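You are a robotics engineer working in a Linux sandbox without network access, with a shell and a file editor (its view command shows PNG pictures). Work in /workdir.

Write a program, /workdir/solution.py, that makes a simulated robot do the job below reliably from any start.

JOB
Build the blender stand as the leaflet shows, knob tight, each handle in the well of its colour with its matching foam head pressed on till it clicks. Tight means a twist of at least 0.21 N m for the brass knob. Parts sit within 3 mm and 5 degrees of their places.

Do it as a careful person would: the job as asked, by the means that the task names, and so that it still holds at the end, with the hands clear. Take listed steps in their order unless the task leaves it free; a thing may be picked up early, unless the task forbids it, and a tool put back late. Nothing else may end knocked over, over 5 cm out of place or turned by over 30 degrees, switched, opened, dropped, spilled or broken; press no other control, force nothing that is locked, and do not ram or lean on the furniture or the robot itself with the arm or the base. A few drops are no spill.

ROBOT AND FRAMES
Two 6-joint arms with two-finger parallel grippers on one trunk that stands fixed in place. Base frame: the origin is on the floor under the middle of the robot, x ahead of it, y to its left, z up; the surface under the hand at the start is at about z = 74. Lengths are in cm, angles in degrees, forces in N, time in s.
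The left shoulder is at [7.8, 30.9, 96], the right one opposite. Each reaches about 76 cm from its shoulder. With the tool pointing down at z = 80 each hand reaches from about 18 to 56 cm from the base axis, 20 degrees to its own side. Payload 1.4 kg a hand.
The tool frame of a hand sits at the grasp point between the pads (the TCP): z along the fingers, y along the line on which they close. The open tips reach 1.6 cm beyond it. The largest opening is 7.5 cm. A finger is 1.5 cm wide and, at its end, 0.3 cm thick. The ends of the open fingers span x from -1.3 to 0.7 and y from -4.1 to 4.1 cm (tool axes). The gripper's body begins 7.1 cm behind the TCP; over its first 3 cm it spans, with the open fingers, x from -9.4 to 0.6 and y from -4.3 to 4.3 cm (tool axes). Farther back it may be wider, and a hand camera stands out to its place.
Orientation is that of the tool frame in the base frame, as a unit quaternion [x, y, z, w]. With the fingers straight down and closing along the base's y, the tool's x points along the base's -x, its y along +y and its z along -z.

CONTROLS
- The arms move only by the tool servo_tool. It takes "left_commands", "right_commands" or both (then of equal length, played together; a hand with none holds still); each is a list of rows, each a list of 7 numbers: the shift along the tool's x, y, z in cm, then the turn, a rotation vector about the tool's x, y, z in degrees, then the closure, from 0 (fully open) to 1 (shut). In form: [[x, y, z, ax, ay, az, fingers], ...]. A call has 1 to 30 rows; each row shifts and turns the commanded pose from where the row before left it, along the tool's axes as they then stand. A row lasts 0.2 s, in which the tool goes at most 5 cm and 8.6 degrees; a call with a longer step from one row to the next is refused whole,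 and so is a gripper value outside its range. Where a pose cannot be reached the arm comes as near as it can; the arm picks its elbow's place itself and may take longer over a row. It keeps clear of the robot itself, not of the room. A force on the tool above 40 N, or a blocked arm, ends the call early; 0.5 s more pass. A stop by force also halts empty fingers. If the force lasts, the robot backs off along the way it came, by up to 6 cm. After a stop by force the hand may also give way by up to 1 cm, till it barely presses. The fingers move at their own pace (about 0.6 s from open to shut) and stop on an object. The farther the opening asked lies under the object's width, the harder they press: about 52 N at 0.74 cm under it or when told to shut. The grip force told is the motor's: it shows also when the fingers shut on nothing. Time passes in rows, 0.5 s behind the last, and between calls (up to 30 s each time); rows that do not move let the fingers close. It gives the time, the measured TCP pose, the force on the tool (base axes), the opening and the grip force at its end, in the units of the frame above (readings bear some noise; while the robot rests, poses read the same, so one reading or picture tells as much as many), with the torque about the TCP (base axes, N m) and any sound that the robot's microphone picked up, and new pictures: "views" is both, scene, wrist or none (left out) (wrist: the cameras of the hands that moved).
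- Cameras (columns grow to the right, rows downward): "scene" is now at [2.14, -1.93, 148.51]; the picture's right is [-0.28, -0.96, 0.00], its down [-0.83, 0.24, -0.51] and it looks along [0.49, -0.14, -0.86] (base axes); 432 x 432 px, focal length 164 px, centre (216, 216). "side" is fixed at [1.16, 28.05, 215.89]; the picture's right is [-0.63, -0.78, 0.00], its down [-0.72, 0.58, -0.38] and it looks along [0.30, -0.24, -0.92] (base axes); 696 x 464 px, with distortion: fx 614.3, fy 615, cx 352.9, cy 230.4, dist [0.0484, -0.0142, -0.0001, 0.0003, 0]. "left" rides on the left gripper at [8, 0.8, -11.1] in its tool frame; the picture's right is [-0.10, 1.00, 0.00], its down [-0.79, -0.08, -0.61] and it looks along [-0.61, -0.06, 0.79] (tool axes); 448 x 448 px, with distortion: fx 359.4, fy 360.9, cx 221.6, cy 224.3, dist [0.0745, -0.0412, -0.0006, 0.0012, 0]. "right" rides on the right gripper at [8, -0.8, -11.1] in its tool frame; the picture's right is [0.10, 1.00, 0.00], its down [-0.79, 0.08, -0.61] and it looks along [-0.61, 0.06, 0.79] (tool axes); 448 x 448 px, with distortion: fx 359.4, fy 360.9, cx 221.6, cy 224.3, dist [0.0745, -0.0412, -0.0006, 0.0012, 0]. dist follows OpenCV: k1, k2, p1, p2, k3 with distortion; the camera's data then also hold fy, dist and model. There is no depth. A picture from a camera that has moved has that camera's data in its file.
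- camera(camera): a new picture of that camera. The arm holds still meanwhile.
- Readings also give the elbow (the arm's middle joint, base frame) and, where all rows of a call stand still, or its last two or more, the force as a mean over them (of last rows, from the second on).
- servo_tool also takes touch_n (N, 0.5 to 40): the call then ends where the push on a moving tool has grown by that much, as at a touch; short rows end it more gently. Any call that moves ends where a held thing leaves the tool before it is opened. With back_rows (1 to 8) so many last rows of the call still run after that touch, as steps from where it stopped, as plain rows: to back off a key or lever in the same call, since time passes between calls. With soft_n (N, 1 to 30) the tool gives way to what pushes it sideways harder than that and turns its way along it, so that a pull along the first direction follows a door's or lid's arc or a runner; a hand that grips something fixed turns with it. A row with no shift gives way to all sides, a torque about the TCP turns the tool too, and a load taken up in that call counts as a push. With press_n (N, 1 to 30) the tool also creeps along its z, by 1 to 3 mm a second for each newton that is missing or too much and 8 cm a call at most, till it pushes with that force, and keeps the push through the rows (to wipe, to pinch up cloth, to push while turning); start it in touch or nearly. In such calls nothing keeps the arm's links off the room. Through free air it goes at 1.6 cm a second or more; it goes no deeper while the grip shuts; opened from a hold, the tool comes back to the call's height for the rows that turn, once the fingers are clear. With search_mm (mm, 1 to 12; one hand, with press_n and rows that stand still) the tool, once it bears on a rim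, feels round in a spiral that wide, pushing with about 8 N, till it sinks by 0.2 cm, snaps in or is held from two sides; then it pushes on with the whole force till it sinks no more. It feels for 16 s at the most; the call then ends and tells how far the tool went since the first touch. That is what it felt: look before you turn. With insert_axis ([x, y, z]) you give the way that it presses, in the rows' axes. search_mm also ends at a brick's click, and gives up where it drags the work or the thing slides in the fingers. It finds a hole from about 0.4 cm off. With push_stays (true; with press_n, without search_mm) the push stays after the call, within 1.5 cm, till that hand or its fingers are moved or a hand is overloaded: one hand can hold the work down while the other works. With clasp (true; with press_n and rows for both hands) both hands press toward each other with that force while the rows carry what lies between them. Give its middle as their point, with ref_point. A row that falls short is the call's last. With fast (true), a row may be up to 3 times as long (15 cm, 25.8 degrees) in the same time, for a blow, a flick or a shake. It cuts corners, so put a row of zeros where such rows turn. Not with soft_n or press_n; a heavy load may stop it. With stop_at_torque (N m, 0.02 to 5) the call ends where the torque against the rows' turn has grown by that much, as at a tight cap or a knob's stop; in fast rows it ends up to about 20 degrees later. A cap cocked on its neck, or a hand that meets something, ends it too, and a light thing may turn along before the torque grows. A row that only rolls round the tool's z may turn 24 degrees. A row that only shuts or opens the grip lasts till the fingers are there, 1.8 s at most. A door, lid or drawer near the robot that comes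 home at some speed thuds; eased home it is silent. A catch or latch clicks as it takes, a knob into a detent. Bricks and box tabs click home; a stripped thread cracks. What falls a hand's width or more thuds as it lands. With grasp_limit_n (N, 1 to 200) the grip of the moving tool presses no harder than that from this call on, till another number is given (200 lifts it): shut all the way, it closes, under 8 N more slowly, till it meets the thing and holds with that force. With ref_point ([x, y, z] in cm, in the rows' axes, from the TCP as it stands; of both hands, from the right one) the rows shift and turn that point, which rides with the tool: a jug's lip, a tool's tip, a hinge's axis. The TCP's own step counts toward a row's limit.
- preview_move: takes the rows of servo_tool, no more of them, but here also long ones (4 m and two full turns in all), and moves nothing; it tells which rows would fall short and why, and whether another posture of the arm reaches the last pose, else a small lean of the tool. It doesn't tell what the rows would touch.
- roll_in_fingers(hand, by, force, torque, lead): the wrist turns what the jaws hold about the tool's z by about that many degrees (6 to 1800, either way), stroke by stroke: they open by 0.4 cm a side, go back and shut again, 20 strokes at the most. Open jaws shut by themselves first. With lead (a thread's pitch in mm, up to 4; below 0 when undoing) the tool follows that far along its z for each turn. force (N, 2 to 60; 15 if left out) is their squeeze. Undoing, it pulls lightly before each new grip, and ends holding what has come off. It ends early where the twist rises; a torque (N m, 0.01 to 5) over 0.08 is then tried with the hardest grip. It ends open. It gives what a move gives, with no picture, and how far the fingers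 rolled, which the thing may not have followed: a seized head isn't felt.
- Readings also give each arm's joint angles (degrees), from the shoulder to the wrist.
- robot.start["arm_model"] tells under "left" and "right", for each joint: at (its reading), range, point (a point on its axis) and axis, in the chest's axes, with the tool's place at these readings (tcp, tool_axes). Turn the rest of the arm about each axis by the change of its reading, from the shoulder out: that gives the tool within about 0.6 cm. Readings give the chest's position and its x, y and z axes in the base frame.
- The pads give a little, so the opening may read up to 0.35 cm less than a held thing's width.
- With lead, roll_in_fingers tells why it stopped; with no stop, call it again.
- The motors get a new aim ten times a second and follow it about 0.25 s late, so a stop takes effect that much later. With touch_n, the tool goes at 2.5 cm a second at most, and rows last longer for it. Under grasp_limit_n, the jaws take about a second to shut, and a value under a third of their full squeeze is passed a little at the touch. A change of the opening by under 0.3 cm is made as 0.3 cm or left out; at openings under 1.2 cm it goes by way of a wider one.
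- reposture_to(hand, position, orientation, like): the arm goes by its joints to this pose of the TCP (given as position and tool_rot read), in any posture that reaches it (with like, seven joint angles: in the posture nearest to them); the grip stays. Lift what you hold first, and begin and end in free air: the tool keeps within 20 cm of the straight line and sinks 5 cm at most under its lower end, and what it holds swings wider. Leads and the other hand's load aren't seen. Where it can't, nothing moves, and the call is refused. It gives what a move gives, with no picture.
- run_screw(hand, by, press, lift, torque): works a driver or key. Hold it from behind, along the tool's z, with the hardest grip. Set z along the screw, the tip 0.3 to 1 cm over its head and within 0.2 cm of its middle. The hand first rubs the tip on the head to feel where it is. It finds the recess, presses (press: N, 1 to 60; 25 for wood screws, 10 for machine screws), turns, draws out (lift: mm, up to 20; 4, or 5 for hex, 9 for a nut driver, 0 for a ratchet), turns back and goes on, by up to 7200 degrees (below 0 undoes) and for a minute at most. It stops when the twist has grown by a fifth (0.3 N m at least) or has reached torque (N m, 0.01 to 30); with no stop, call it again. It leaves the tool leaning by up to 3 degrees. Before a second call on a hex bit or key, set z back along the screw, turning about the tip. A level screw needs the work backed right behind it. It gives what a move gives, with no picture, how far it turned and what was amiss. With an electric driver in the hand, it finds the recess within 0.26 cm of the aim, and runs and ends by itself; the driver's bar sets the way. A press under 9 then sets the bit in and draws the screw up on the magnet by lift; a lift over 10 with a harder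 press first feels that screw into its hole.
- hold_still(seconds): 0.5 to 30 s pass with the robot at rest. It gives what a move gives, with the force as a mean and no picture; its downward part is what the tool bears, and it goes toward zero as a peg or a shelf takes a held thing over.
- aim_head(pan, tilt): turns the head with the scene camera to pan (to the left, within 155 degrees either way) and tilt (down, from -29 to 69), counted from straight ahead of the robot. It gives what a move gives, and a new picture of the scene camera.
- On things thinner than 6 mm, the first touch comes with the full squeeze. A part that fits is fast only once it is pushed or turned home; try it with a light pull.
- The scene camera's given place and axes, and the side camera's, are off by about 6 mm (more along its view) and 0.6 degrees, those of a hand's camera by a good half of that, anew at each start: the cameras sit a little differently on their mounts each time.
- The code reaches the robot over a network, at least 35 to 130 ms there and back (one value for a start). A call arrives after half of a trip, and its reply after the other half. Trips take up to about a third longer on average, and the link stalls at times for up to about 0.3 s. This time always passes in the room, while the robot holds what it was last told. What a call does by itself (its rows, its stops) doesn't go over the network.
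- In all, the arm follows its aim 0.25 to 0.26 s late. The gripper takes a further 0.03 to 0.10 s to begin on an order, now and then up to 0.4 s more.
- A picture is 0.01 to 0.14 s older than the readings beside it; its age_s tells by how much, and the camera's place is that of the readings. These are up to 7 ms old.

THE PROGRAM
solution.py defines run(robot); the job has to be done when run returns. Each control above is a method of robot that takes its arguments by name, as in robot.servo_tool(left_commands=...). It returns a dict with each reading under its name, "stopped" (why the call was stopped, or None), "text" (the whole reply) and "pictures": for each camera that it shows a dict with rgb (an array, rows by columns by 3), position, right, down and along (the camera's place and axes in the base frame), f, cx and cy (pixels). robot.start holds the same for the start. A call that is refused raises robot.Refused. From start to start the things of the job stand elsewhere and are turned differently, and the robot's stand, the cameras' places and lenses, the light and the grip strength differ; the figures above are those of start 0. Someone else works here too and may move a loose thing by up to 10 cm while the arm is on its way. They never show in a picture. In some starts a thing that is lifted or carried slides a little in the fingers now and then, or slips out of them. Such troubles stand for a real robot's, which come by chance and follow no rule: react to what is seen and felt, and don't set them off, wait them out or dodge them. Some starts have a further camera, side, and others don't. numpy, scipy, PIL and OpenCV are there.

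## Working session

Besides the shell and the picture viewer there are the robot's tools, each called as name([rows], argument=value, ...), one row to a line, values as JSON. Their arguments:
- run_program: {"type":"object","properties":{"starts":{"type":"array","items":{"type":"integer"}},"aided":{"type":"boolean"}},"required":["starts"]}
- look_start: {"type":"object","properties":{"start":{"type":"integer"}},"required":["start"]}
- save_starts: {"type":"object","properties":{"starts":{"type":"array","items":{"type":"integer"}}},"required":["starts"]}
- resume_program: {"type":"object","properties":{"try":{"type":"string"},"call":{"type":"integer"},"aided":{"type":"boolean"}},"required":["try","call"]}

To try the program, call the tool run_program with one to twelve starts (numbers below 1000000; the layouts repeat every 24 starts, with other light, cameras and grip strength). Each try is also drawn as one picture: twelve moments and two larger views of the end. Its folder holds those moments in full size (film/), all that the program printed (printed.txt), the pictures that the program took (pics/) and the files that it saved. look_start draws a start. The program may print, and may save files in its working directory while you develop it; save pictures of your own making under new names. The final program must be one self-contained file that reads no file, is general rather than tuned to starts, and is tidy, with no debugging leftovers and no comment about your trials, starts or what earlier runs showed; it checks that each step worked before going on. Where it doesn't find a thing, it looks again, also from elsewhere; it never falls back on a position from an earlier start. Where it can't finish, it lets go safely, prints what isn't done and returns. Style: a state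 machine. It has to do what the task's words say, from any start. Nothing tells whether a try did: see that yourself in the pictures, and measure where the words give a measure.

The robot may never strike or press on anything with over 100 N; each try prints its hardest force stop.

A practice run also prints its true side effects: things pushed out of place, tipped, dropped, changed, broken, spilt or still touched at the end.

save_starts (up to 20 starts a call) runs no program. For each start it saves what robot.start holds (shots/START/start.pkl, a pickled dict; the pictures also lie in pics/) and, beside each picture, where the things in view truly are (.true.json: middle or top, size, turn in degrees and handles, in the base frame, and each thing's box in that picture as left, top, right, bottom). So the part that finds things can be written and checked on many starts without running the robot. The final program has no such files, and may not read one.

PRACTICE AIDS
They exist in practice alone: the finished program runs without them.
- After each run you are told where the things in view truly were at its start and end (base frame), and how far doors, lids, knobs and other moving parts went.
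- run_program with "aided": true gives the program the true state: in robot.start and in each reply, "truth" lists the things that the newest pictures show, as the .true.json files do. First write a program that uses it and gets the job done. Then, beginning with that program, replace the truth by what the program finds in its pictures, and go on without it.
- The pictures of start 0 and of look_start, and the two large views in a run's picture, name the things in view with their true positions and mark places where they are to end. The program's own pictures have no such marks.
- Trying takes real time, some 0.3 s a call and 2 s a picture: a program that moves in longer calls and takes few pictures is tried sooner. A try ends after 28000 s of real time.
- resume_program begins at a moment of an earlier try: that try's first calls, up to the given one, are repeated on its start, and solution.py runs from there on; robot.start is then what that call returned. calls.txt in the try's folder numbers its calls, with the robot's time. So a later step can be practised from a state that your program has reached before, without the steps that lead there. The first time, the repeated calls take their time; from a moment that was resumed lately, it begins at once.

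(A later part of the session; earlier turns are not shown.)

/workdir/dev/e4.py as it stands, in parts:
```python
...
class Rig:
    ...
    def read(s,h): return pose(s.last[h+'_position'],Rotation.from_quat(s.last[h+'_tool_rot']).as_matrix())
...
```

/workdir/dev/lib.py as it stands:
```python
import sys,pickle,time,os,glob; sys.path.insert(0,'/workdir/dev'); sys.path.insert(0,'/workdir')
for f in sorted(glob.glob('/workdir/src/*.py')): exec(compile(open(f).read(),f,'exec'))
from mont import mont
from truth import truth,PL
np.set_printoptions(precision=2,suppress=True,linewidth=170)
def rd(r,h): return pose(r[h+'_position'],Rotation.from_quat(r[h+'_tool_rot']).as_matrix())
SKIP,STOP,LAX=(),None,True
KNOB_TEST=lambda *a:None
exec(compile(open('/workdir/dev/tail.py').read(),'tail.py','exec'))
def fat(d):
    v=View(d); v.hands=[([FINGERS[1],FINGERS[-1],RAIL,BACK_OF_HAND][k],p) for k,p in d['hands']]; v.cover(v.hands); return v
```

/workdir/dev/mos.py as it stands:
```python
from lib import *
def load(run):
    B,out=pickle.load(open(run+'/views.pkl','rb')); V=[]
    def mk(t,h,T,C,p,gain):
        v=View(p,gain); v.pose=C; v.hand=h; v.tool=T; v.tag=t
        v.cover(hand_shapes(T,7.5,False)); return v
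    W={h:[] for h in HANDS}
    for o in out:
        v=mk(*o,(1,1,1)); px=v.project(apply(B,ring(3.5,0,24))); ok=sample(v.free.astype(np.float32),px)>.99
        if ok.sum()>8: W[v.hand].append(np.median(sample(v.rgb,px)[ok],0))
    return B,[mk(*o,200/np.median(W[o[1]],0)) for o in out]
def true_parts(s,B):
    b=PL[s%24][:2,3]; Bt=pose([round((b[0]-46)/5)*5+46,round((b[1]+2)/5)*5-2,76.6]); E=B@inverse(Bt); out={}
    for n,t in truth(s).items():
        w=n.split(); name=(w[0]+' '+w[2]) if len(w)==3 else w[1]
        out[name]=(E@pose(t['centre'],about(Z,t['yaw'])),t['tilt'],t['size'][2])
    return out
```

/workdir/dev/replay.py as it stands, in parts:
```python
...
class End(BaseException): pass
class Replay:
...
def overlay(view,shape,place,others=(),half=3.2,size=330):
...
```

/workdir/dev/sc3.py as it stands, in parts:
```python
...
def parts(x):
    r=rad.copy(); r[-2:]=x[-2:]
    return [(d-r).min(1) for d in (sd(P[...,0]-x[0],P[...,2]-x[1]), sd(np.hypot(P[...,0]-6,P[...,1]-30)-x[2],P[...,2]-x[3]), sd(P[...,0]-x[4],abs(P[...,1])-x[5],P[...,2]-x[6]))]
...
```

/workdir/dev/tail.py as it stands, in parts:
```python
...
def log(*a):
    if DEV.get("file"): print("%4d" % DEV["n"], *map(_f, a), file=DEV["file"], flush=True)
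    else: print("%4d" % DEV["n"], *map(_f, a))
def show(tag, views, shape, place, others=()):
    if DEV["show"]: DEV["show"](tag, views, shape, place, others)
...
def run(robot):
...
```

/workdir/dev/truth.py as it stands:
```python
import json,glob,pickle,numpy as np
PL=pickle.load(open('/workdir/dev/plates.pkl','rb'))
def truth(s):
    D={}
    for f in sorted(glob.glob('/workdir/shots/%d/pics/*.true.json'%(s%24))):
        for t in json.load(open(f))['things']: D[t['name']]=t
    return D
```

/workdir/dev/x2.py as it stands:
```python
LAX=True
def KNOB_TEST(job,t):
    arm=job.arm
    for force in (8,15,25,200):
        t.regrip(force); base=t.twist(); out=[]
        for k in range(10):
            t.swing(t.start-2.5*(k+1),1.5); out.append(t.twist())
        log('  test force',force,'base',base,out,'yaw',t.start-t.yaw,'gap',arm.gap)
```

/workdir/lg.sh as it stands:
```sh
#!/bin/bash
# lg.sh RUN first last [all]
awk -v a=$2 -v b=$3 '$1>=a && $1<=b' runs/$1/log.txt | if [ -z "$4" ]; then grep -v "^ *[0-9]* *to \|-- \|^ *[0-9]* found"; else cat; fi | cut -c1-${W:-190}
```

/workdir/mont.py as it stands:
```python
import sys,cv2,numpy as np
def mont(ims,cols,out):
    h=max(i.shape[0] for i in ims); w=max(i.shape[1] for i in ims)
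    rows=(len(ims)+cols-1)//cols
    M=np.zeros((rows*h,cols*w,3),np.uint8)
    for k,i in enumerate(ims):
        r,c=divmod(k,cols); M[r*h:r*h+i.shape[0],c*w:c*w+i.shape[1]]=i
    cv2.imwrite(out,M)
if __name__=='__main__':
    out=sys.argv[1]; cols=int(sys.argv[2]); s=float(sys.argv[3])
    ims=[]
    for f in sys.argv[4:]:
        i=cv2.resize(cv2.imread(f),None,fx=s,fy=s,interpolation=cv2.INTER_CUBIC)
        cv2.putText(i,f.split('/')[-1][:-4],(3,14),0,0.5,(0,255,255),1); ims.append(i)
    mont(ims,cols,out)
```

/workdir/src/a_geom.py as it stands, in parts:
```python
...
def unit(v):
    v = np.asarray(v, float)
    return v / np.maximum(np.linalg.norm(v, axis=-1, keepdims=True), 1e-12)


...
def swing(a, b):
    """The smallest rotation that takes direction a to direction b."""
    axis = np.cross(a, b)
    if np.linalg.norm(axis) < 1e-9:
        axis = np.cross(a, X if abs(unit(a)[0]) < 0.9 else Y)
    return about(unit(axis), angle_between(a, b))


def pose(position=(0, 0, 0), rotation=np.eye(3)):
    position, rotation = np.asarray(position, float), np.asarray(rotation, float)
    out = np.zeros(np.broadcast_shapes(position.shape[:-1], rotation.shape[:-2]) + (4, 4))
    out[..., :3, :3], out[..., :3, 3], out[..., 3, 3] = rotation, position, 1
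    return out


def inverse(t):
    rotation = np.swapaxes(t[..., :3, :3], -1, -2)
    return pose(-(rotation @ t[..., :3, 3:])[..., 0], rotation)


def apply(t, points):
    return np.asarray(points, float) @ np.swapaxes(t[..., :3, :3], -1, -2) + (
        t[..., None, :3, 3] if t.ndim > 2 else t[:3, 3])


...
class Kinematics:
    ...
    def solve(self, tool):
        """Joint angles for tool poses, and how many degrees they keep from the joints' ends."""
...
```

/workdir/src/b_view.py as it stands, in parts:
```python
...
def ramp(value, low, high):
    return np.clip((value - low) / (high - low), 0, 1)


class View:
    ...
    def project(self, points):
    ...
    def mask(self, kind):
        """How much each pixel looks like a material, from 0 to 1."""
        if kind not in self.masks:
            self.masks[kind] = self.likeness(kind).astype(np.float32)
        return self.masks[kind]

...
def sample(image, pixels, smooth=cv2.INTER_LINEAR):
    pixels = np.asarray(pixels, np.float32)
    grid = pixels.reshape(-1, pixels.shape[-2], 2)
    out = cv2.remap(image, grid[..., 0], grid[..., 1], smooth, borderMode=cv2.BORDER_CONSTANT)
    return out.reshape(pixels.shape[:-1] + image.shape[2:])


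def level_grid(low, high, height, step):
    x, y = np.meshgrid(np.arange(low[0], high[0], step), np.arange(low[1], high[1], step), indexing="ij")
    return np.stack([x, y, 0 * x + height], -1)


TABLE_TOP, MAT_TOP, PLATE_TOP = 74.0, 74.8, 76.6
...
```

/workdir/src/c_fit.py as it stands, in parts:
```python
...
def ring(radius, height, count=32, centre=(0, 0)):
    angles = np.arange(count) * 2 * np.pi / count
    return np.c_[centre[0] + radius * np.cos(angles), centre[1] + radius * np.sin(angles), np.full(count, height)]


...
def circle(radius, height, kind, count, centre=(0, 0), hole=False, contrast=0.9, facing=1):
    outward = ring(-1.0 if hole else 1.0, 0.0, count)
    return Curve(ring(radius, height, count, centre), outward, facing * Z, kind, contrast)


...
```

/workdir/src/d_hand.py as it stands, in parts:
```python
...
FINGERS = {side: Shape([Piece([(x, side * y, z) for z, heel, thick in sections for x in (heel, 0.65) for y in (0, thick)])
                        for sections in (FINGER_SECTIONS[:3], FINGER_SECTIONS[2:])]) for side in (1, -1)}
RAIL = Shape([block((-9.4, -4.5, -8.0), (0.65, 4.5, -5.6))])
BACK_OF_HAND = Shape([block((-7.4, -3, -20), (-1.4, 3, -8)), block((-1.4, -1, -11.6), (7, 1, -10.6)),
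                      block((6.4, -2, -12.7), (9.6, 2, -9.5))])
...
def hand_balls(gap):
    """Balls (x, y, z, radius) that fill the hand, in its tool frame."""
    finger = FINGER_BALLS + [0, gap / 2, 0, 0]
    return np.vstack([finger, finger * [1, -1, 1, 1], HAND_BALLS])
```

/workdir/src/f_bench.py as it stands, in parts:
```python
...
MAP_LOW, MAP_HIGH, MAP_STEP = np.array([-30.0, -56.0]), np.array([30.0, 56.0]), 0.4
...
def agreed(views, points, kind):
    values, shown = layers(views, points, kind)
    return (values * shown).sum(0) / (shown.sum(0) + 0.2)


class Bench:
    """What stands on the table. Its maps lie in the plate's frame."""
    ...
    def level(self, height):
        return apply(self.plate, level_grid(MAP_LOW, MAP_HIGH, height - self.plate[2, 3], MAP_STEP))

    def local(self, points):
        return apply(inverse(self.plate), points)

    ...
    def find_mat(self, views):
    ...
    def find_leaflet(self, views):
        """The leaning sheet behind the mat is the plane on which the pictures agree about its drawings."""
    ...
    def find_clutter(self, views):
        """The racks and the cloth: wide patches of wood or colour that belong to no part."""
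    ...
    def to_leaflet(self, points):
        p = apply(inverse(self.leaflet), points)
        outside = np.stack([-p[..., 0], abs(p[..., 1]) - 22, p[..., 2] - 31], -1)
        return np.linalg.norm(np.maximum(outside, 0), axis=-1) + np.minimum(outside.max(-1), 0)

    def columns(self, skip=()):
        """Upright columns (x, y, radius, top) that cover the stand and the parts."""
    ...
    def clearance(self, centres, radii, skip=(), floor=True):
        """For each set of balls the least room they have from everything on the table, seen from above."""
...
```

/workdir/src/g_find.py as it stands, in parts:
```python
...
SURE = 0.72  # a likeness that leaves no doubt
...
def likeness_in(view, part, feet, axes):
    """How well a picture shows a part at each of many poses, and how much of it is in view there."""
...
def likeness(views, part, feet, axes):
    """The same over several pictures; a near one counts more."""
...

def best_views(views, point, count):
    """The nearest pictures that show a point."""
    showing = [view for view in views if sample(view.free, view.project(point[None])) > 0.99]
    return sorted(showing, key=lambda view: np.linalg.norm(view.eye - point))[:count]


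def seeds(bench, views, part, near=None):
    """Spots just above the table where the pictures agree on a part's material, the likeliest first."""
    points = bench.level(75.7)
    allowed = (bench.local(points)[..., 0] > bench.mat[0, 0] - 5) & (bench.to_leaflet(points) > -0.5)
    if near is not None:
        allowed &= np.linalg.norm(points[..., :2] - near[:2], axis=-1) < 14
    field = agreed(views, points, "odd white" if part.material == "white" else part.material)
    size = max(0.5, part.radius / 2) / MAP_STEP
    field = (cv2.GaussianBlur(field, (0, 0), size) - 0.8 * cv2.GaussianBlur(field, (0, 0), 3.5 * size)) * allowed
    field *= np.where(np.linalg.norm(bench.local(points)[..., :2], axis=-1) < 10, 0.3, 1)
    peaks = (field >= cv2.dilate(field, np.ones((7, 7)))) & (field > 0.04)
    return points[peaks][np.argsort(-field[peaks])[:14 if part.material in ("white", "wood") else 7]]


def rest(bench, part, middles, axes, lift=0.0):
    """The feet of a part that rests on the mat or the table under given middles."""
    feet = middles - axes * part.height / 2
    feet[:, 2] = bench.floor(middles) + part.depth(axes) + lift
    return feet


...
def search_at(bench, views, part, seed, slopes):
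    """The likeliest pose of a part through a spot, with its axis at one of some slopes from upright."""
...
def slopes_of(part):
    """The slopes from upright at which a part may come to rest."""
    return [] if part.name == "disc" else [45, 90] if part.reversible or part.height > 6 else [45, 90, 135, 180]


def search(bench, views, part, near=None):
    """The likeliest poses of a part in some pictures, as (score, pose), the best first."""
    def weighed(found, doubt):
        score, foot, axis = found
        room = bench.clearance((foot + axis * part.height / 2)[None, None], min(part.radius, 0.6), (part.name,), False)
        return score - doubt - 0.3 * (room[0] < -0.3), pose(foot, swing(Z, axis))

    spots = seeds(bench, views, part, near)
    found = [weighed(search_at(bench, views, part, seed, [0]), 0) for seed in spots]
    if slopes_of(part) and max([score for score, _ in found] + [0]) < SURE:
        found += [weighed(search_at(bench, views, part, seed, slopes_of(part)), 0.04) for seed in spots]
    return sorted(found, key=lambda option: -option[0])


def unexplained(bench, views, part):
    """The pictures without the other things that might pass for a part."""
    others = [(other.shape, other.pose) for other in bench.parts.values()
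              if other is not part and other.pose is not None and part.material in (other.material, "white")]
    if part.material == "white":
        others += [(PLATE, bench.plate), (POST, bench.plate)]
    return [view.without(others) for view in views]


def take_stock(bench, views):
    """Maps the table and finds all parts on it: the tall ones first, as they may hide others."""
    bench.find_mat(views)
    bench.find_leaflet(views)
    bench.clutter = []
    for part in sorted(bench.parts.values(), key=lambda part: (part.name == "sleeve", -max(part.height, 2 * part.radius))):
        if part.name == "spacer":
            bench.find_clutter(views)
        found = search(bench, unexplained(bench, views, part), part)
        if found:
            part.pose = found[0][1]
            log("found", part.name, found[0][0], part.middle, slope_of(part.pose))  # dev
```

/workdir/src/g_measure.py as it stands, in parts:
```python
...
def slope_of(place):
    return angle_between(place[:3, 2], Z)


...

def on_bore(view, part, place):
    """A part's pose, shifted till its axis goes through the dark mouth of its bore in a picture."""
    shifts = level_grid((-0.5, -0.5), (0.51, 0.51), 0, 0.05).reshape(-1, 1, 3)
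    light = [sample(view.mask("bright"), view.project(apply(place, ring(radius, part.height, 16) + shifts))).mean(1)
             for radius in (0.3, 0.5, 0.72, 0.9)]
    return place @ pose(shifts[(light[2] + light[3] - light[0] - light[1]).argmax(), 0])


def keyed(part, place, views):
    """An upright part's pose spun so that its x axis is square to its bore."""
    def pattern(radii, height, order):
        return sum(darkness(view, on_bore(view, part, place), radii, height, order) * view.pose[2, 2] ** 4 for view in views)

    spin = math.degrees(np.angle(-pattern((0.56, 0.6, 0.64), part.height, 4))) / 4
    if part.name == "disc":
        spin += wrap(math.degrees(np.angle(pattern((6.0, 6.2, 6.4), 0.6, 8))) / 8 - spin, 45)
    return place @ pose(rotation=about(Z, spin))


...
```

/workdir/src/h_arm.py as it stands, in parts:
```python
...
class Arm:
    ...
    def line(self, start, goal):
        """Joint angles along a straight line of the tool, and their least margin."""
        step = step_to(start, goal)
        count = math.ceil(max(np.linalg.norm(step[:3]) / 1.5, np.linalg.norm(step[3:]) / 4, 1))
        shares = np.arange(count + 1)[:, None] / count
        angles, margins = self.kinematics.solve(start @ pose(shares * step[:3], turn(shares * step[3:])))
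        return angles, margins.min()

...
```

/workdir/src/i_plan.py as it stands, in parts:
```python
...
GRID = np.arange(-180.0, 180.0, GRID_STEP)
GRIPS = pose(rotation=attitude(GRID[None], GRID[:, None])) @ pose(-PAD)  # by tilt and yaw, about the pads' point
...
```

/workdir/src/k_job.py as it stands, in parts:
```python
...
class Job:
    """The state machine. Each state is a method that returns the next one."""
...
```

```bash
cd /workdir/dev; ../lg.sh 2>/dev/null; cd ..; ./lg.sh 015_start9 0 170 all | grep -v " to " | cut -c1-150 | tail -50 | head -70; cd dev; cat > p1.py <<'E'
from replay import *
import lib
exec(open('x2.py').read(),vars(lib)); vars(lib)['log']=lambda *a:None
job=Job(Replay('/workdir/runs/015_start9',162))
try: job.run()
except End: pass
job.rig.robot=job.robot=None
b=job.bench; p=b.parts['sleeve']
for n,q in b.parts.items():
    if q.pose is not None and np.linalg.norm(q.middle-p.middle)<14: print(n,q.middle-p.middle,slope_of(q.pose))
for arm in job.rig.arms:
  for room in (1.8,1.0):
    tools=p.pose@pose(p.grip*Z)@GRIPS; ang,m=arm.kinematics.solve(tools); ok=(m>1)&(tools[...,2,2]<.05)
    if not ok.any(): continue
    balls=hand_balls(p.width+room); r=b.clearance(apply(tools[ok],balls[:,:3]),balls[:,3],('sleeve',))
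    i=np.argsort(-r)[:3]; print(arm.hand,room,r[i],GRID[np.argwhere(ok)[i]].tolist())
im=np.zeros(b.clutter[0][1].shape+(3,),np.uint8)
for k,(t,f) in enumerate(b.clutter): im[...,k]=(f<=0)*200
im=cv2.resize(im,None,fx=4,fy=4,interpolation=0)
for x,y,r,t in b.columns():
    c=(b.local([x,y,0])[:2]-MAP_LOW)/MAP_STEP*4; cv2.circle(im,(int(c[1]),int(c[0])),int(r*10),(255,255,255) if t<80 else (0,0,255),1)
cv2.imwrite('/workdir/v/show.png',im[::-1,::-1])
E
python p1.py
```

```text
  60 hover [0.03 0.11 -0.17] share 0.94 74
  60 -- grasp spacer
  64 grasp: miss [-0.07 -0.04 -0.01 -0.05 -0.15 -0.14] gap 2.67 of 2.80 force [-1.81 -0.20 2.85] moved [-0.01 0.02 0.01 -0.01 -0.05 0.06]
  65 -- heft spacer
  66 held [0.04 0.09 -0.07 0.14 0.63 0.76] share 0.94 68
  66 -- carry spacer
  66 put True [51.98 2.88 76.60] angles [-34.81 44.18 92.67 6.23 -18.09 -22.42] tilt 40.54
  67 observer 99.14 [0.00 -25.37 9.23]
  68 -- align spacer
  71   sight: change [-0.13 -0.09 0.06 -0.19 -0.02 0.27] share 0.94 97 at [-0.16 -0.05 12.42 -0.30 -0.03 0.53] [0.10 0.10]
  76   sight: change [0.04 -0.03 0.01 0.36 0.47 1.00] share 0.88 92 at [0.07 0.07 11.43 0.81 0.55 0.93] [0.10 0.10]
  76 -- seat spacer
 102 -- release spacer
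 104 -- check spacer
 105 check spacer [0.00 0.01 0.03] slope 0.01 yaw -0.02 share 1.00 11 [0.10 0.10]
 105 -- choose spacer
 105 -- locate disc
 110 inspect disc [54.69 -22.25 74.72] slope 0.08 yaw -38.19 share 0.95 182 like 0.92 [0.96 0.95]
 110 -- approach disc
 110 pick right cost 0.02 angles [9.84 43.33 95.92 11.07 3.97 6.99] tilt 29.92
 113 hover [0.00 -0.23 -0.09] share 1.00 155
 113 -- grasp disc
 117 grasp: miss [0.03 0.06 0.03 -0.17 0.26 -0.09] gap 3.03 of 3.20 force [-4.50 -1.19 1.68] moved [-0.16 0.15 0.07 -0.06 -0.15 -0.06]
 118 -- heft disc
 119 held [0.05 0.14 0.04 -0.01 -0.10 0.07] share 0.90 168
 119 -- carry disc
 119 put True [51.98 2.88 80.00] angles [35.20 53.41 63.98 32.34 -2.15 -3.70] tilt 30.34
 120 observer -62.86 [-26.77 11.09 7.76]
 121 -- align disc
 124   sight: change [-0.08 0.04 -0.16 -0.21 0.56 0.21] share 0.90 359 at [-0.17 0.04 8.69 -0.26 0.87 0.30] [4.00 0.10]
 128   sight: change [-0.03 0.05 -0.01 0.11 -0.00 0.01] share 0.83 335 at [-0.05 0.02 8.08 0.29 0.07 0.13] [4.00 0.10]
 128 -- seat disc
 150 -- release disc
 152 -- check disc
 153 check disc [-0.01 -0.03 0.10] slope 0.15 yaw -0.58 share 0.90 179 [0.10 0.10]
 153 -- choose disc
 153 -- locate sleeve
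 158 inspect sleeve [65.03 10.76 75.98] slope 89.51 yaw -0.21 share 0.72 63 like 0.70 [0.76 0.39 0.73]
 158 -- approach sleeve
 158 -- recover sleeve
 159 -- choose sleeve
 159 -- locate sleeve
 163 inspect sleeve [65.46 11.02 75.75] slope 84.25 yaw 6.24 share 0.73 55 like 0.73 [0.72 0.24 0.77]
 163 -- approach sleeve
 163 pick left cost 16.80 angles [-5.08 78.01 37.30 40.45 50.95 73.83] tilt 54.94
 166 hover [0.18 -0.10 0.00] share 0.34 10
 166 TROUBLE the sleeve isn't where it was
 166 -- recover sleeve
 167 -- choose sleeve
 167 -- locate sleeve
Trouble: no way to take the sleeve.
sleeve [0. 0. 0.] 88.16957341178855
knob [-8.57  3.96 -0.41] 0.0
teal handle [-0.77  2.27  3.17] 0.0
left 1.8 [-0.09 -0.13 -0.2 ] [[-35.0, -95.0], [60.0, 80.0], [60.0, 75.0]]
left 1.0 [-0.35 -0.44 -0.46] [[-50.0, -95.0], [-40.0, -95.0], [65.0, 80.0]]
right 1.8 [-0.66 -0.74 -0.91] [[145.0, 55.0], [125.0, 50.0], [140.0, 55.0]]
right 1.0 [-0.65 -0.74 -0.91] [[145.0, 55.0], [125.0, 50.0], [140.0, 55.0]]
```

View /workdir/v/show.png

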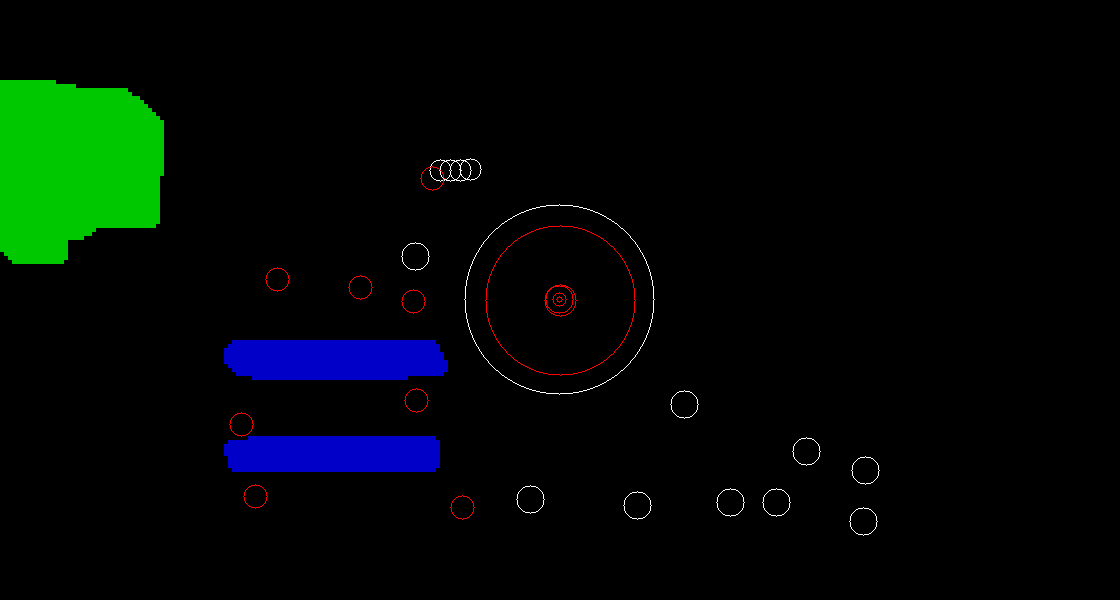

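```bash
cd /workdir/dev; cat > sv.py <<'E'
"""sv.py RUN...: keeps the survey views of some tries in /tmp/sv_RUN.pkl"""
from replay import *
import lib
vars(lib)['log']=lambda *a:None
def slim(v):
    return dict(rgb=np.clip(v.rgb,0,255).astype(np.uint8),position=v.eye,right=v.pose[:3,0],down=v.pose[:3,1],along=v.pose[:3,2],f=v.focal[0],fy=v.focal[1],cx=v.centre[0],cy=v.centre[1],dist=v.dist,hands=[(k,p) for s,p in v.hands for k,t in enumerate([FINGERS[1],FINGERS[-1],RAIL,BACK_OF_HAND]) if s is t])
for run in sys.argv[1:]:
    def ts(bench,views):
        pickle.dump((bench.plate,[slim(v) for v in views]),open('/workdir/sv/%s.pkl'%run,'wb')); raise End()
    vars(lib)['take_stock']=ts
    try: Job(Replay('/workdir/runs/'+run)).run()
    except End: pass
E
mkdir -p ../sv; (python sv.py 015_start3 015_start7 015_start9 & python sv.py 015_start13 015_start18 015_start20; wait); ls ../sv ../runs | tr '\n' ' '
cat > s1.py <<'E'
from replay import *
from mos import true_parts
B,V=pickle.load(open('/workdir/sv/%s.pkl'%sys.argv[1],'rb')); V=[fat(d) for d in V]; b=Bench(B); take_stock(b,V)
p=b.parts[sys.argv[2]]; p.pose=None; U=unexplained(b,V,p); print(seeds(b,U,p)[:,:2].T)
r=search(b,U,p); ims=[]
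T=true_parts(int(sys.argv[1].split('start')[1]),B)[p.name]; print('true',T[0][:3,3],T[1])
t=pose(T[0][:3,3]-p.height/2*Z); print('true like',likeness(best_views(U,t[:3,3],5),p,t[None,:3,3],t[None,:3,2]),[likeness_in(v,p,t[None,:3,3],t[None,:3,2]) for v in best_views(U,t[:3,3],5)])
for sc,pl in r[:3]+[(0,t)]:
    print(sc,pl[:3,3],slope_of(pl)); vs=best_views(V,pl[:3,3],5); ims+=[overlay(v,p.outline,pl,half=5,size=260) for v in vs]+[np.zeros((260,260,3),np.uint8)]*(5-len(vs))
mont(ims,5,'/workdir/v/show.png')
E
python s1.py 015_start9 sleeve | grep -v "found [a-z]* h"
```

```text
../runs: 003_start0 004_start0 005_start0 006_start13 006_start22 006_start8 007_start0 008_start0 008_start1 008_start10 008_start11 008_start12 008_start14 008_start16 008_start17 008_start2 008_start3 008_start4 008_start8 009_start3 009_start4 010_start3 011_start3 012_start3 012_start8 013_start3 013_start7 014_start3 014_start7 015_start13 015_start18 015_start20 015_start3 015_start7 015_start9  ../sv: 015_start13.pkl 015_start18.pkl 015_start20.pkl 015_start3.pkl 015_start7.pkl 015_start9.pkl    0 found disc 0.96 [54.81 -22.27 75.89] 0.00
   0 found spacer 0.87 [62.88 27.67 76.45] 0.00
   0 found knob 0.96 [56.45 17.27 75.62] 0.00
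   0 found sleeve 0.57 [65.13 13.68 76.07] 90.71
[[ 30.25  63.    64.05  30.19  62.64  63.03  62.99  30.16  64.47  38.99  29.82  63.72  63.16  30.81]
 [-16.18 -24.39  13.6   36.62 -18.79 -20.79  36.01 -30.58  17.6   36.56 -21.78  25.2    0.8    8.61]]
true [48.85 29.1  76.8 ] 0
true like [0.42] [(array([0.33], dtype=float32), array([1.], dtype=float32)), (array([0.55], dtype=float32), array([1.], dtype=float32)), (array([0.06], dtype=float32), array([0.5], dtype=float32)), (array([0.56], dtype=float32), array([1.], dtype=float32)), (array([0.31], dtype=float32), array([1.], dtype=float32))]
0.5702341417018342 [65.18 15.68 76.1 ] 90.7086744785433
0.5339779537845499 [ 28.29 -28.    75.81] 70.98509296212043
0.5064656264349866 [ 61.58 -22.35  76.83] 101.63012711446119
0 [48.85 29.1  74.8 ] 0.0
```

View /workdir/v/show.png

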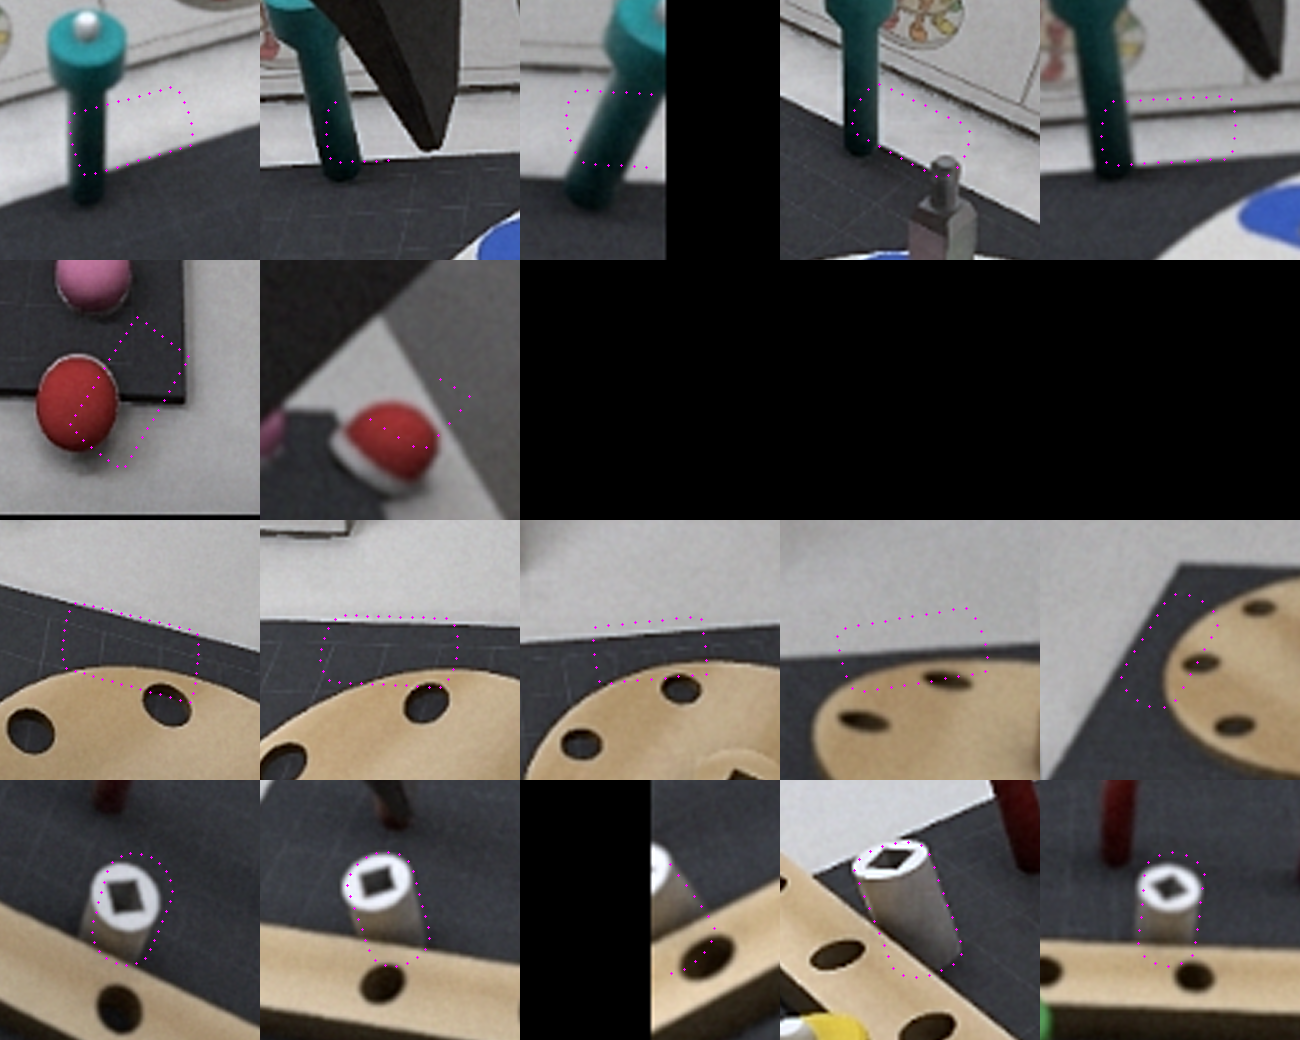

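```bash
cd /workdir; python - <<'E'
p='src/g_measure.py'; s=open(p).read()
old=s[s.index('def on_bore('):s.index('def keyed(')]
s=s.replace(old,'')
s=s.replace('on_bore(view, part, place), radii','on_bore(view, part, place)[0], radii')
open(p,'w').write(s)

p='src/g_find.py'; s=open(p).read()
s=s.replace('''def best_views(''','''def on_bore(view, part, place):
    """A part's pose shifted onto the mouth of its bore in a picture, and how dark that is against all of its rim."""
    height = part.height * (apply(inverse(place), view.eye)[2] > 0)
    shifts = level_grid((-0.5, -0.5), (0.51, 0.51), 0, 0.05).reshape(-1, 1, 3)
    light = np.array([sample(view.mask("bright"), view.project(apply(place, ring(radius, height, 16) + shifts)))
                      for radius in (0.3, 0.5, 0.72, 0.9)])
    best = (light[2:] - light[:2]).sum((0, 2)).argmax()
    return place @ pose(shifts[best, 0]), 1 - light[0, best].mean() / (np.sort(light[2:, best].max(0))[1] + 1e-6)


def bore_seen(views, part, place):
    """How plainly pictures show the mouth of a part's bore, from 0 to 1; a half if none looks into it."""
    middle = apply(place, part.height / 2 * Z)
    darks = [on_bore(view, part, place)[1] for view in views if abs(unit(view.eye - middle) @ place[:3, 2]) > 0.45]
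    return ramp(np.mean(sorted(darks)[-2:]), 0.1, 0.35) if darks else 0.5


def best_views(''')
old=s[s.index('def seeds('):s.index('def rest(')]
new='''def seeds(bench, views, part, near=None):
    """Spots where the pictures agree on a part's material, just above the table or at its top if it stands."""
    spots = []
    for height in [0.9] + [part.height - 1.1] * (3 < part.height):
        points = bench.level(MAT_TOP + height)
        allowed = (bench.local(points)[..., 0] > bench.mat[0, 0] - 5) & (bench.to_leaflet(points) > -0.5)
        if near is not None:
            allowed &= np.linalg.norm(points[..., :2] - near[:2], axis=-1) < 14
        field = agreed(views, points, "odd white" if part.material == "white" else part.material)
        size = max(0.5, part.radius / 2) / MAP_STEP
        field = (cv2.GaussianBlur(field, (0, 0), size) - 0.8 * cv2.GaussianBlur(field, (0, 0), 3.5 * size)) * allowed
        field *= np.where(np.linalg.norm(bench.local(points)[..., :2], axis=-1) < 10, 0.3, 1)
        peaks = (field >= cv2.dilate(field, np.ones((7, 7)))) & (field > 0.04)
        spots += list(points[peaks][np.argsort(-field[peaks])[:12 if part.material in ("white", "wood") else 6]])
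    return spots


'''
s=s.replace(old,new)
old=s[s.index('def search(bench'):s.index('def unexplained(')]
new='''def search(bench, views, part, near=None):
    """The likeliest poses of a part in some pictures, as (score, pose), the best first."""
    def weighed(found, doubt):
        score, foot, axis = found
        place, middle = pose(foot, swing(Z, axis)), foot + axis * part.height / 2
        if part.reversible and score > 0.25:
            score += 0.4 * (bore_seen(best_views(views, middle, 5), part, place) - 0.7)
        room = bench.clearance(middle[None, None], min(part.radius, 0.6), (part.name,), False)
        return score - doubt - 0.3 * (room[0] < -0.3), place

    spots = seeds(bench, views, part, near)
    found = [weighed(search_at(bench, views, part, seed, [0]), 0) for seed in spots]
    if slopes_of(part) and max([score for score, _ in found] + [0]) < SURE:
        found += [weighed(search_at(bench, views, part, seed, slopes_of(part)), 0.04) for seed in spots if seed[2] < 76]
    return sorted(found, key=lambda option: -option[0])


'''
s=s.replace(old,new)
old=s[s.index('def take_stock('):]
new='''def take_stock(bench, views):
    """Maps the table and finds all parts on it: first the tall ones and those that leave no doubt."""
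    bench.find_mat(views)
    bench.find_leaflet(views)
    bench.clutter = []
    parts = sorted(bench.parts.values(), key=lambda part: (part.name == "sleeve", -max(part.height, 2 * part.radius)))
    for least in (SURE, 0.2):
        for part in parts:
            if part.name == "spacer":
                bench.find_clutter(views)
            if part.pose is None:
                found = search(bench, unexplained(bench, views, part), part)
                if found and found[0][0] > least:
                    part.pose = found[0][1]
                    log("found", part.name, found[0][0], part.middle, slope_of(part.pose))  # dev
'''
s=s.replace(old,new)
open(p,'w').write(s)
E
cd dev; cat > t2.py <<'E'
from mos import *
import lib
S={}
vars(lib)['log']=lambda *a: S.__setitem__(a[1],a[2])
for run in sys.argv[1:]:
    s=int(run.split('start')[1])
    if run.startswith('008'): B,V=load('/workdir/runs/'+run)
    else: B,V=pickle.load(open('/workdir/sv/%s.pkl'%run,'rb')); V=[fat(d) for d in V]
    b=Bench(B); t0=time.time(); S.clear(); take_stock(b,V); T=true_parts(s,B); line=[]
    for n,p in b.parts.items():
        if p.pose is None: line.append(n+' NONE'); continue
        e=np.linalg.norm(p.middle-T[n][0][:3,3]) if n in T else -1; tl=slope_of(p.pose)
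        if e>1.6 or S[n]<.72 or tl>5 or (n in T and T[n][1]>5) or n=='sleeve': line.append('%s %.2f e%.1f t%d(%s)'%(n,S[n],e,tl,T[n][1] if n in T else '?'))
    print(run,'; '.join(line),'%.0fs'%(time.time()-t0),flush=True)
E
(python t2.py 015_start{3,7,9,13,18,20} 008_start{0,1,2} > /tmp/a.txt & python t2.py 008_start{3,4,8,10,11,12,14,16,17} > /tmp/b.txt; wait); cat /tmp/a.txt /tmp/b.txt
```

```text
Traceback (most recent call last):
  File "/workdir/dev/t2.py", line 9, in <module>
    b=Bench(B); t0=time.time(); S.clear(); take_stock(b,V); T=true_parts(s,B); line=[]
                                           ~~~~~~~~~~^^^^^
  File "/workdir/src/g_find.py", line 183, in take_stock
    found = search(bench, unexplained(bench, views, part), part)
  File "/workdir/src/g_find.py", line 156, in search
    spots = seeds(bench, views, part, near)
  File "/workdir/src/g_find.py", line 87, in seeds
    for height in [0.9] + [part.height - 1.1] * (3 < part.height):
                          ~~~~~~~~~~~~~~~~~~~~^~~~~~~~~~~~~~~~~~~
TypeError: can't multiply sequence by non-int of type 'numpy.bool'
Traceback (most recent call last):
  File "/workdir/dev/t2.py", line 9, in <module>
    b=Bench(B); t0=time.time(); S.clear(); take_stock(b,V); T=true_parts(s,B); line=[]
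                                           ~~~~~~~~~~^^^^^
  File "/workdir/src/g_find.py", line 183, in take_stock
    found = search(bench, unexplained(bench, views, part), part)
  File "/workdir/src/g_find.py", line 156, in search
    spots = seeds(bench, views, part, near)
  File "/workdir/src/g_find.py", line 87, in seeds
    for height in [0.9] + [part.height - 1.1] * (3 < part.height):
                          ~~~~~~~~~~~~~~~~~~~~^~~~~~~~~~~~~~~~~~~
TypeError: can't multiply sequence by non-int of type 'numpy.bool'
```

```bash
cd /workdir; sed -i 's/for height in \[0.9\] + \[part.height - 1.1\] \* (3 < part.height):/for height in (0.9, part.height - 0.8) if part.height > 3 else (0.9,):/' src/g_find.py; cd dev; export OMP_NUM_THREADS=1; (python t2.py 015_start{3,7,9,13,18,20} 008_start{0,1,2} > /tmp/a.txt & python t2.py 008_start{3,4,8,10,11,12,14,16,17} > /tmp/b.txt; wait); cat /tmp/a.txt /tmp/b.txt
```

```text
015_start3 disc 0.97 e0.2 t0(6); sleeve 1.02 e0.1 t0(0); pink handle 0.64 e0.1 t0(0); orange handle 0.65 e0.1 t0(0) 12s
015_start7 sleeve 0.95 e0.4 t0(0); purple handle 0.68 e18.2 t77(0); green handle 0.66 e0.3 t0(0); red head 0.91 e0.4 t0(22); orange head 0.88 e0.4 t0(27) 12s
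015_start9 sleeve 0.62 e0.3 t0(0); orange handle 0.69 e0.2 t0(0); green handle 0.61 e0.3 t0(0); red head 0.89 e0.6 t0(30) 13s
015_start13 sleeve 0.83 e0.3 t0(0); teal handle 0.70 e0.2 t0(0); purple handle 0.67 e0.2 t0(0); orange handle 0.53 e0.3 t0(0); green handle 0.55 e0.3 t0(0) 15s
015_start18 sleeve 0.71 e0.3 t0(0); teal handle 0.63 e0.2 t0(0); blue handle 0.64 e0.3 t0(0); purple handle 0.70 e0.2 t0(0); orange handle 0.50 e0.4 t0(0); green handle 0.65 e0.3 t0(0); orange head 0.83 e0.4 t0(26); yellow head 0.91 e0.2 t0(22) 18s
015_start20 sleeve 0.83 e0.2 t0(0); red handle 0.70 e0.3 t0(0); orange head 0.86 e1.2 t0(24); yellow head 0.87 e0.7 t0(27) 8s
008_start0 sleeve 0.50 e19.5 t36(90); yellow head 0.89 e0.3 t0(27) 7s
008_start1 sleeve 0.78 e0.3 t0(0); red handle 0.69 e0.3 t0(0); orange handle 0.66 e0.3 t0(0); orange head 0.82 e0.3 t0(107) 12s
008_start2 sleeve 0.42 e63.3 t0(90); purple handle 0.68 e0.3 t0(0); orange handle 0.68 e0.4 t0(0); orange head 0.77 e0.3 t0(22); green head 0.81 e0.5 t0(28) 12s
008_start3 disc 0.97 e0.2 t0(6); sleeve 1.02 e0.2 t0(0); pink handle 0.68 e0.1 t0(0); orange handle 0.69 e0.2 t0(0) 12s
008_start4 sleeve 0.93 e0.5 t0(0); teal handle 0.89 e0.8 t93(84); pink handle 0.64 e0.5 t0(0); red handle 0.64 e0.7 t0(0); yellow handle 0.72 e0.3 t0(0) 12s
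008_start8 sleeve 0.96 e0.4 t0(0); orange handle 0.65 e0.1 t0(0); teal head 0.64 e-1.0 t0(?) 10s
008_start10 sleeve 0.99 e0.3 t0(0); teal handle 0.72 e0.2 t0(0); blue handle 0.67 e0.3 t0(0); pink handle 0.71 e0.3 t0(0); red handle 0.89 e0.8 t96(84) 15s
008_start11 sleeve 0.86 e0.1 t0(0); green handle 0.62 e1.0 t0(0); orange head 0.84 e0.2 t0(21); yellow head 0.79 e0.8 t41(173) 8s
008_start12 sleeve 0.92 e0.1 t0(0); pink handle 0.70 e0.4 t0(0); green handle 0.73 e0.3 t47(51); purple head 0.70 e-1.0 t108(?); orange head 0.88 e0.4 t0(24) 10s
008_start14 sleeve 0.61 e10.3 t66(90); teal handle 0.66 e0.4 t0(0); blue handle 0.69 e0.5 t0(0); purple handle 0.60 e14.3 t89(0); red handle 0.55 e0.1 t0(0); orange handle 0.67 e0.2 t0(0); orange head 0.79 e0.2 t0(30) 16s
008_start16 sleeve 0.49 e9.2 t0(0); red handle 0.56 e3.3 t43(0); blue head 0.64 e-1.0 t0(?) 13s
008_start17 disc 0.96 e0.4 t0(6); sleeve 0.65 e3.2 t43(51); yellow handle 0.71 e0.3 t0(0); orange head 0.80 e0.7 t0(22) 11s
```

```bash
cd /workdir/dev; cat > s1.py <<'E'
from replay import *
from mos import true_parts,load
import lib
vars(lib)['log']=lambda *a:None
ims=[]
for run,name in zip(sys.argv[1::2],sys.argv[2::2]):
    if run.startswith('008'): B,V=load('/workdir/runs/'+run)
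    else: B,V=pickle.load(open('/workdir/sv/%s.pkl'%run,'rb')); V=[fat(d) for d in V]
    b=Bench(B); take_stock(b,V)
    p=b.parts[name]; p.pose=None; U=unexplained(b,V,p); sd=np.array(seeds(b,U,p))
    r=search(b,U,p)
    T=true_parts(int(run.split('start')[1]),B)[p.name]; c=T[0][:3,3]; print(run,name,'true',c,T[1],'seed dists',np.linalg.norm(sd[:,:2]-c[:2],axis=1).round(0))
    sc,f,a=search_at(b,U,p,c,[0] if T[1]<20 else [45,90]); t=pose(f,swing(Z,a)); print('  at truth',sc,slope_of(t),bore_seen(best_views(U,c,5),p,t) if p.square else '')
    for sc,pl in r[:1]+[(0,t)]:
        print('  ',sc,pl[:3,3],slope_of(pl)); vs=best_views(V,apply(pl,p.height/2*Z),4); ims+=[overlay(v,p.outline,pl,half=4,size=200) for v in vs]+[np.zeros((200,200,3),np.uint8)]*(4-len(vs))
mont(ims,8,'/workdir/v/show.png')
E
python s1.py 008_start0 sleeve 008_start2 sleeve 008_start14 sleeve 008_start16 sleeve 015_start7 "purple handle" 008_start14 "purple handle"
```

```text
008_start0 sleeve true [61.91 22.44 75.09] 90 seed dists [23. 31. 82. 45. 13. 20.  3. 44. 61. 37. 30. 48. 27. 32. 24. 41. 62. 38. 58. 10.  6.  5. 81. 71.]
  at truth 0.5438382954757118 102.102187205303 0.0
   0.49562308133754024 [46.91 32.85 74.81] 36.70757072781287
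   0 [60.43 20.82 75.97] 102.102187205303
008_start2 sleeve true [34.77 34.84 75.1 ] 90 seed dists [63. 69. 69. 17. 33. 11. 27. 17.  9. 49. 24. 39. 63.  8. 67. 10.  3.  2. 35. 60. 10. 71. 72. 47.]
  at truth 0.7181008806477573 43.983199712503584 0.0
   0.4242498447770446 [ 62.21 -22.13  74.9 ] 0.0
   0 [35.14 34.01 74.61] 43.983199712503584
008_start14 sleeve true [67.14  1.72 75.1 ] 90 seed dists [10. 19.  1. 32.  6. 47. 33.  2. 39. 48. 32. 21. 32. 26. 30.  8. 42. 41. 50. 48. 38. 59. 31. 68.]
  at truth 0.6944542160075785 78.84239526261938 0.0
   0.6057808581530227 [66.25 10.13 75.13] 66.388685255581
   0 [68.84  2.46 74.94] 78.84239526261938
008_start16 sleeve true [72.55 24.32 76.8 ] 0 seed dists [30. 36. 11. 59. 18. 60. 27. 25. 18. 13. 13.  3. 17. 10. 49. 35. 60. 53. 40. 52. 60. 43. 28. 36.]
  at truth 0.6169666569468796 0.0 1.0
   0.49080536896548366 [72.52 33.53 74.95] 0.0
   0 [72.25 24.24 74.95] 0.0
015_start7 purple handle true [28.48 38.24 78.2 ] 0 seed dists [21.  2. 31. 32. 11.  7.  5.  1. 40. 28. 47. 14.]
  at truth 0.6159721803277894 0.0 
   0.6778350637608304 [26.87 51.99 74.51] 77.56052320469306
   0 [28.22 38.52 74.3 ] 0.0
008_start14 purple handle true [48.86 26.61 79.  ] 0 seed dists [14. 17. 22. 22.  2.  6.  1. 29. 35.  9. 17. 47.]
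  at truth 0.5699168001164926 0.0 
   0.6030232495421526 [49.   36.14 75.12] 89.13616533107847
   0 [48.8  26.69 74.95] 0.0
```

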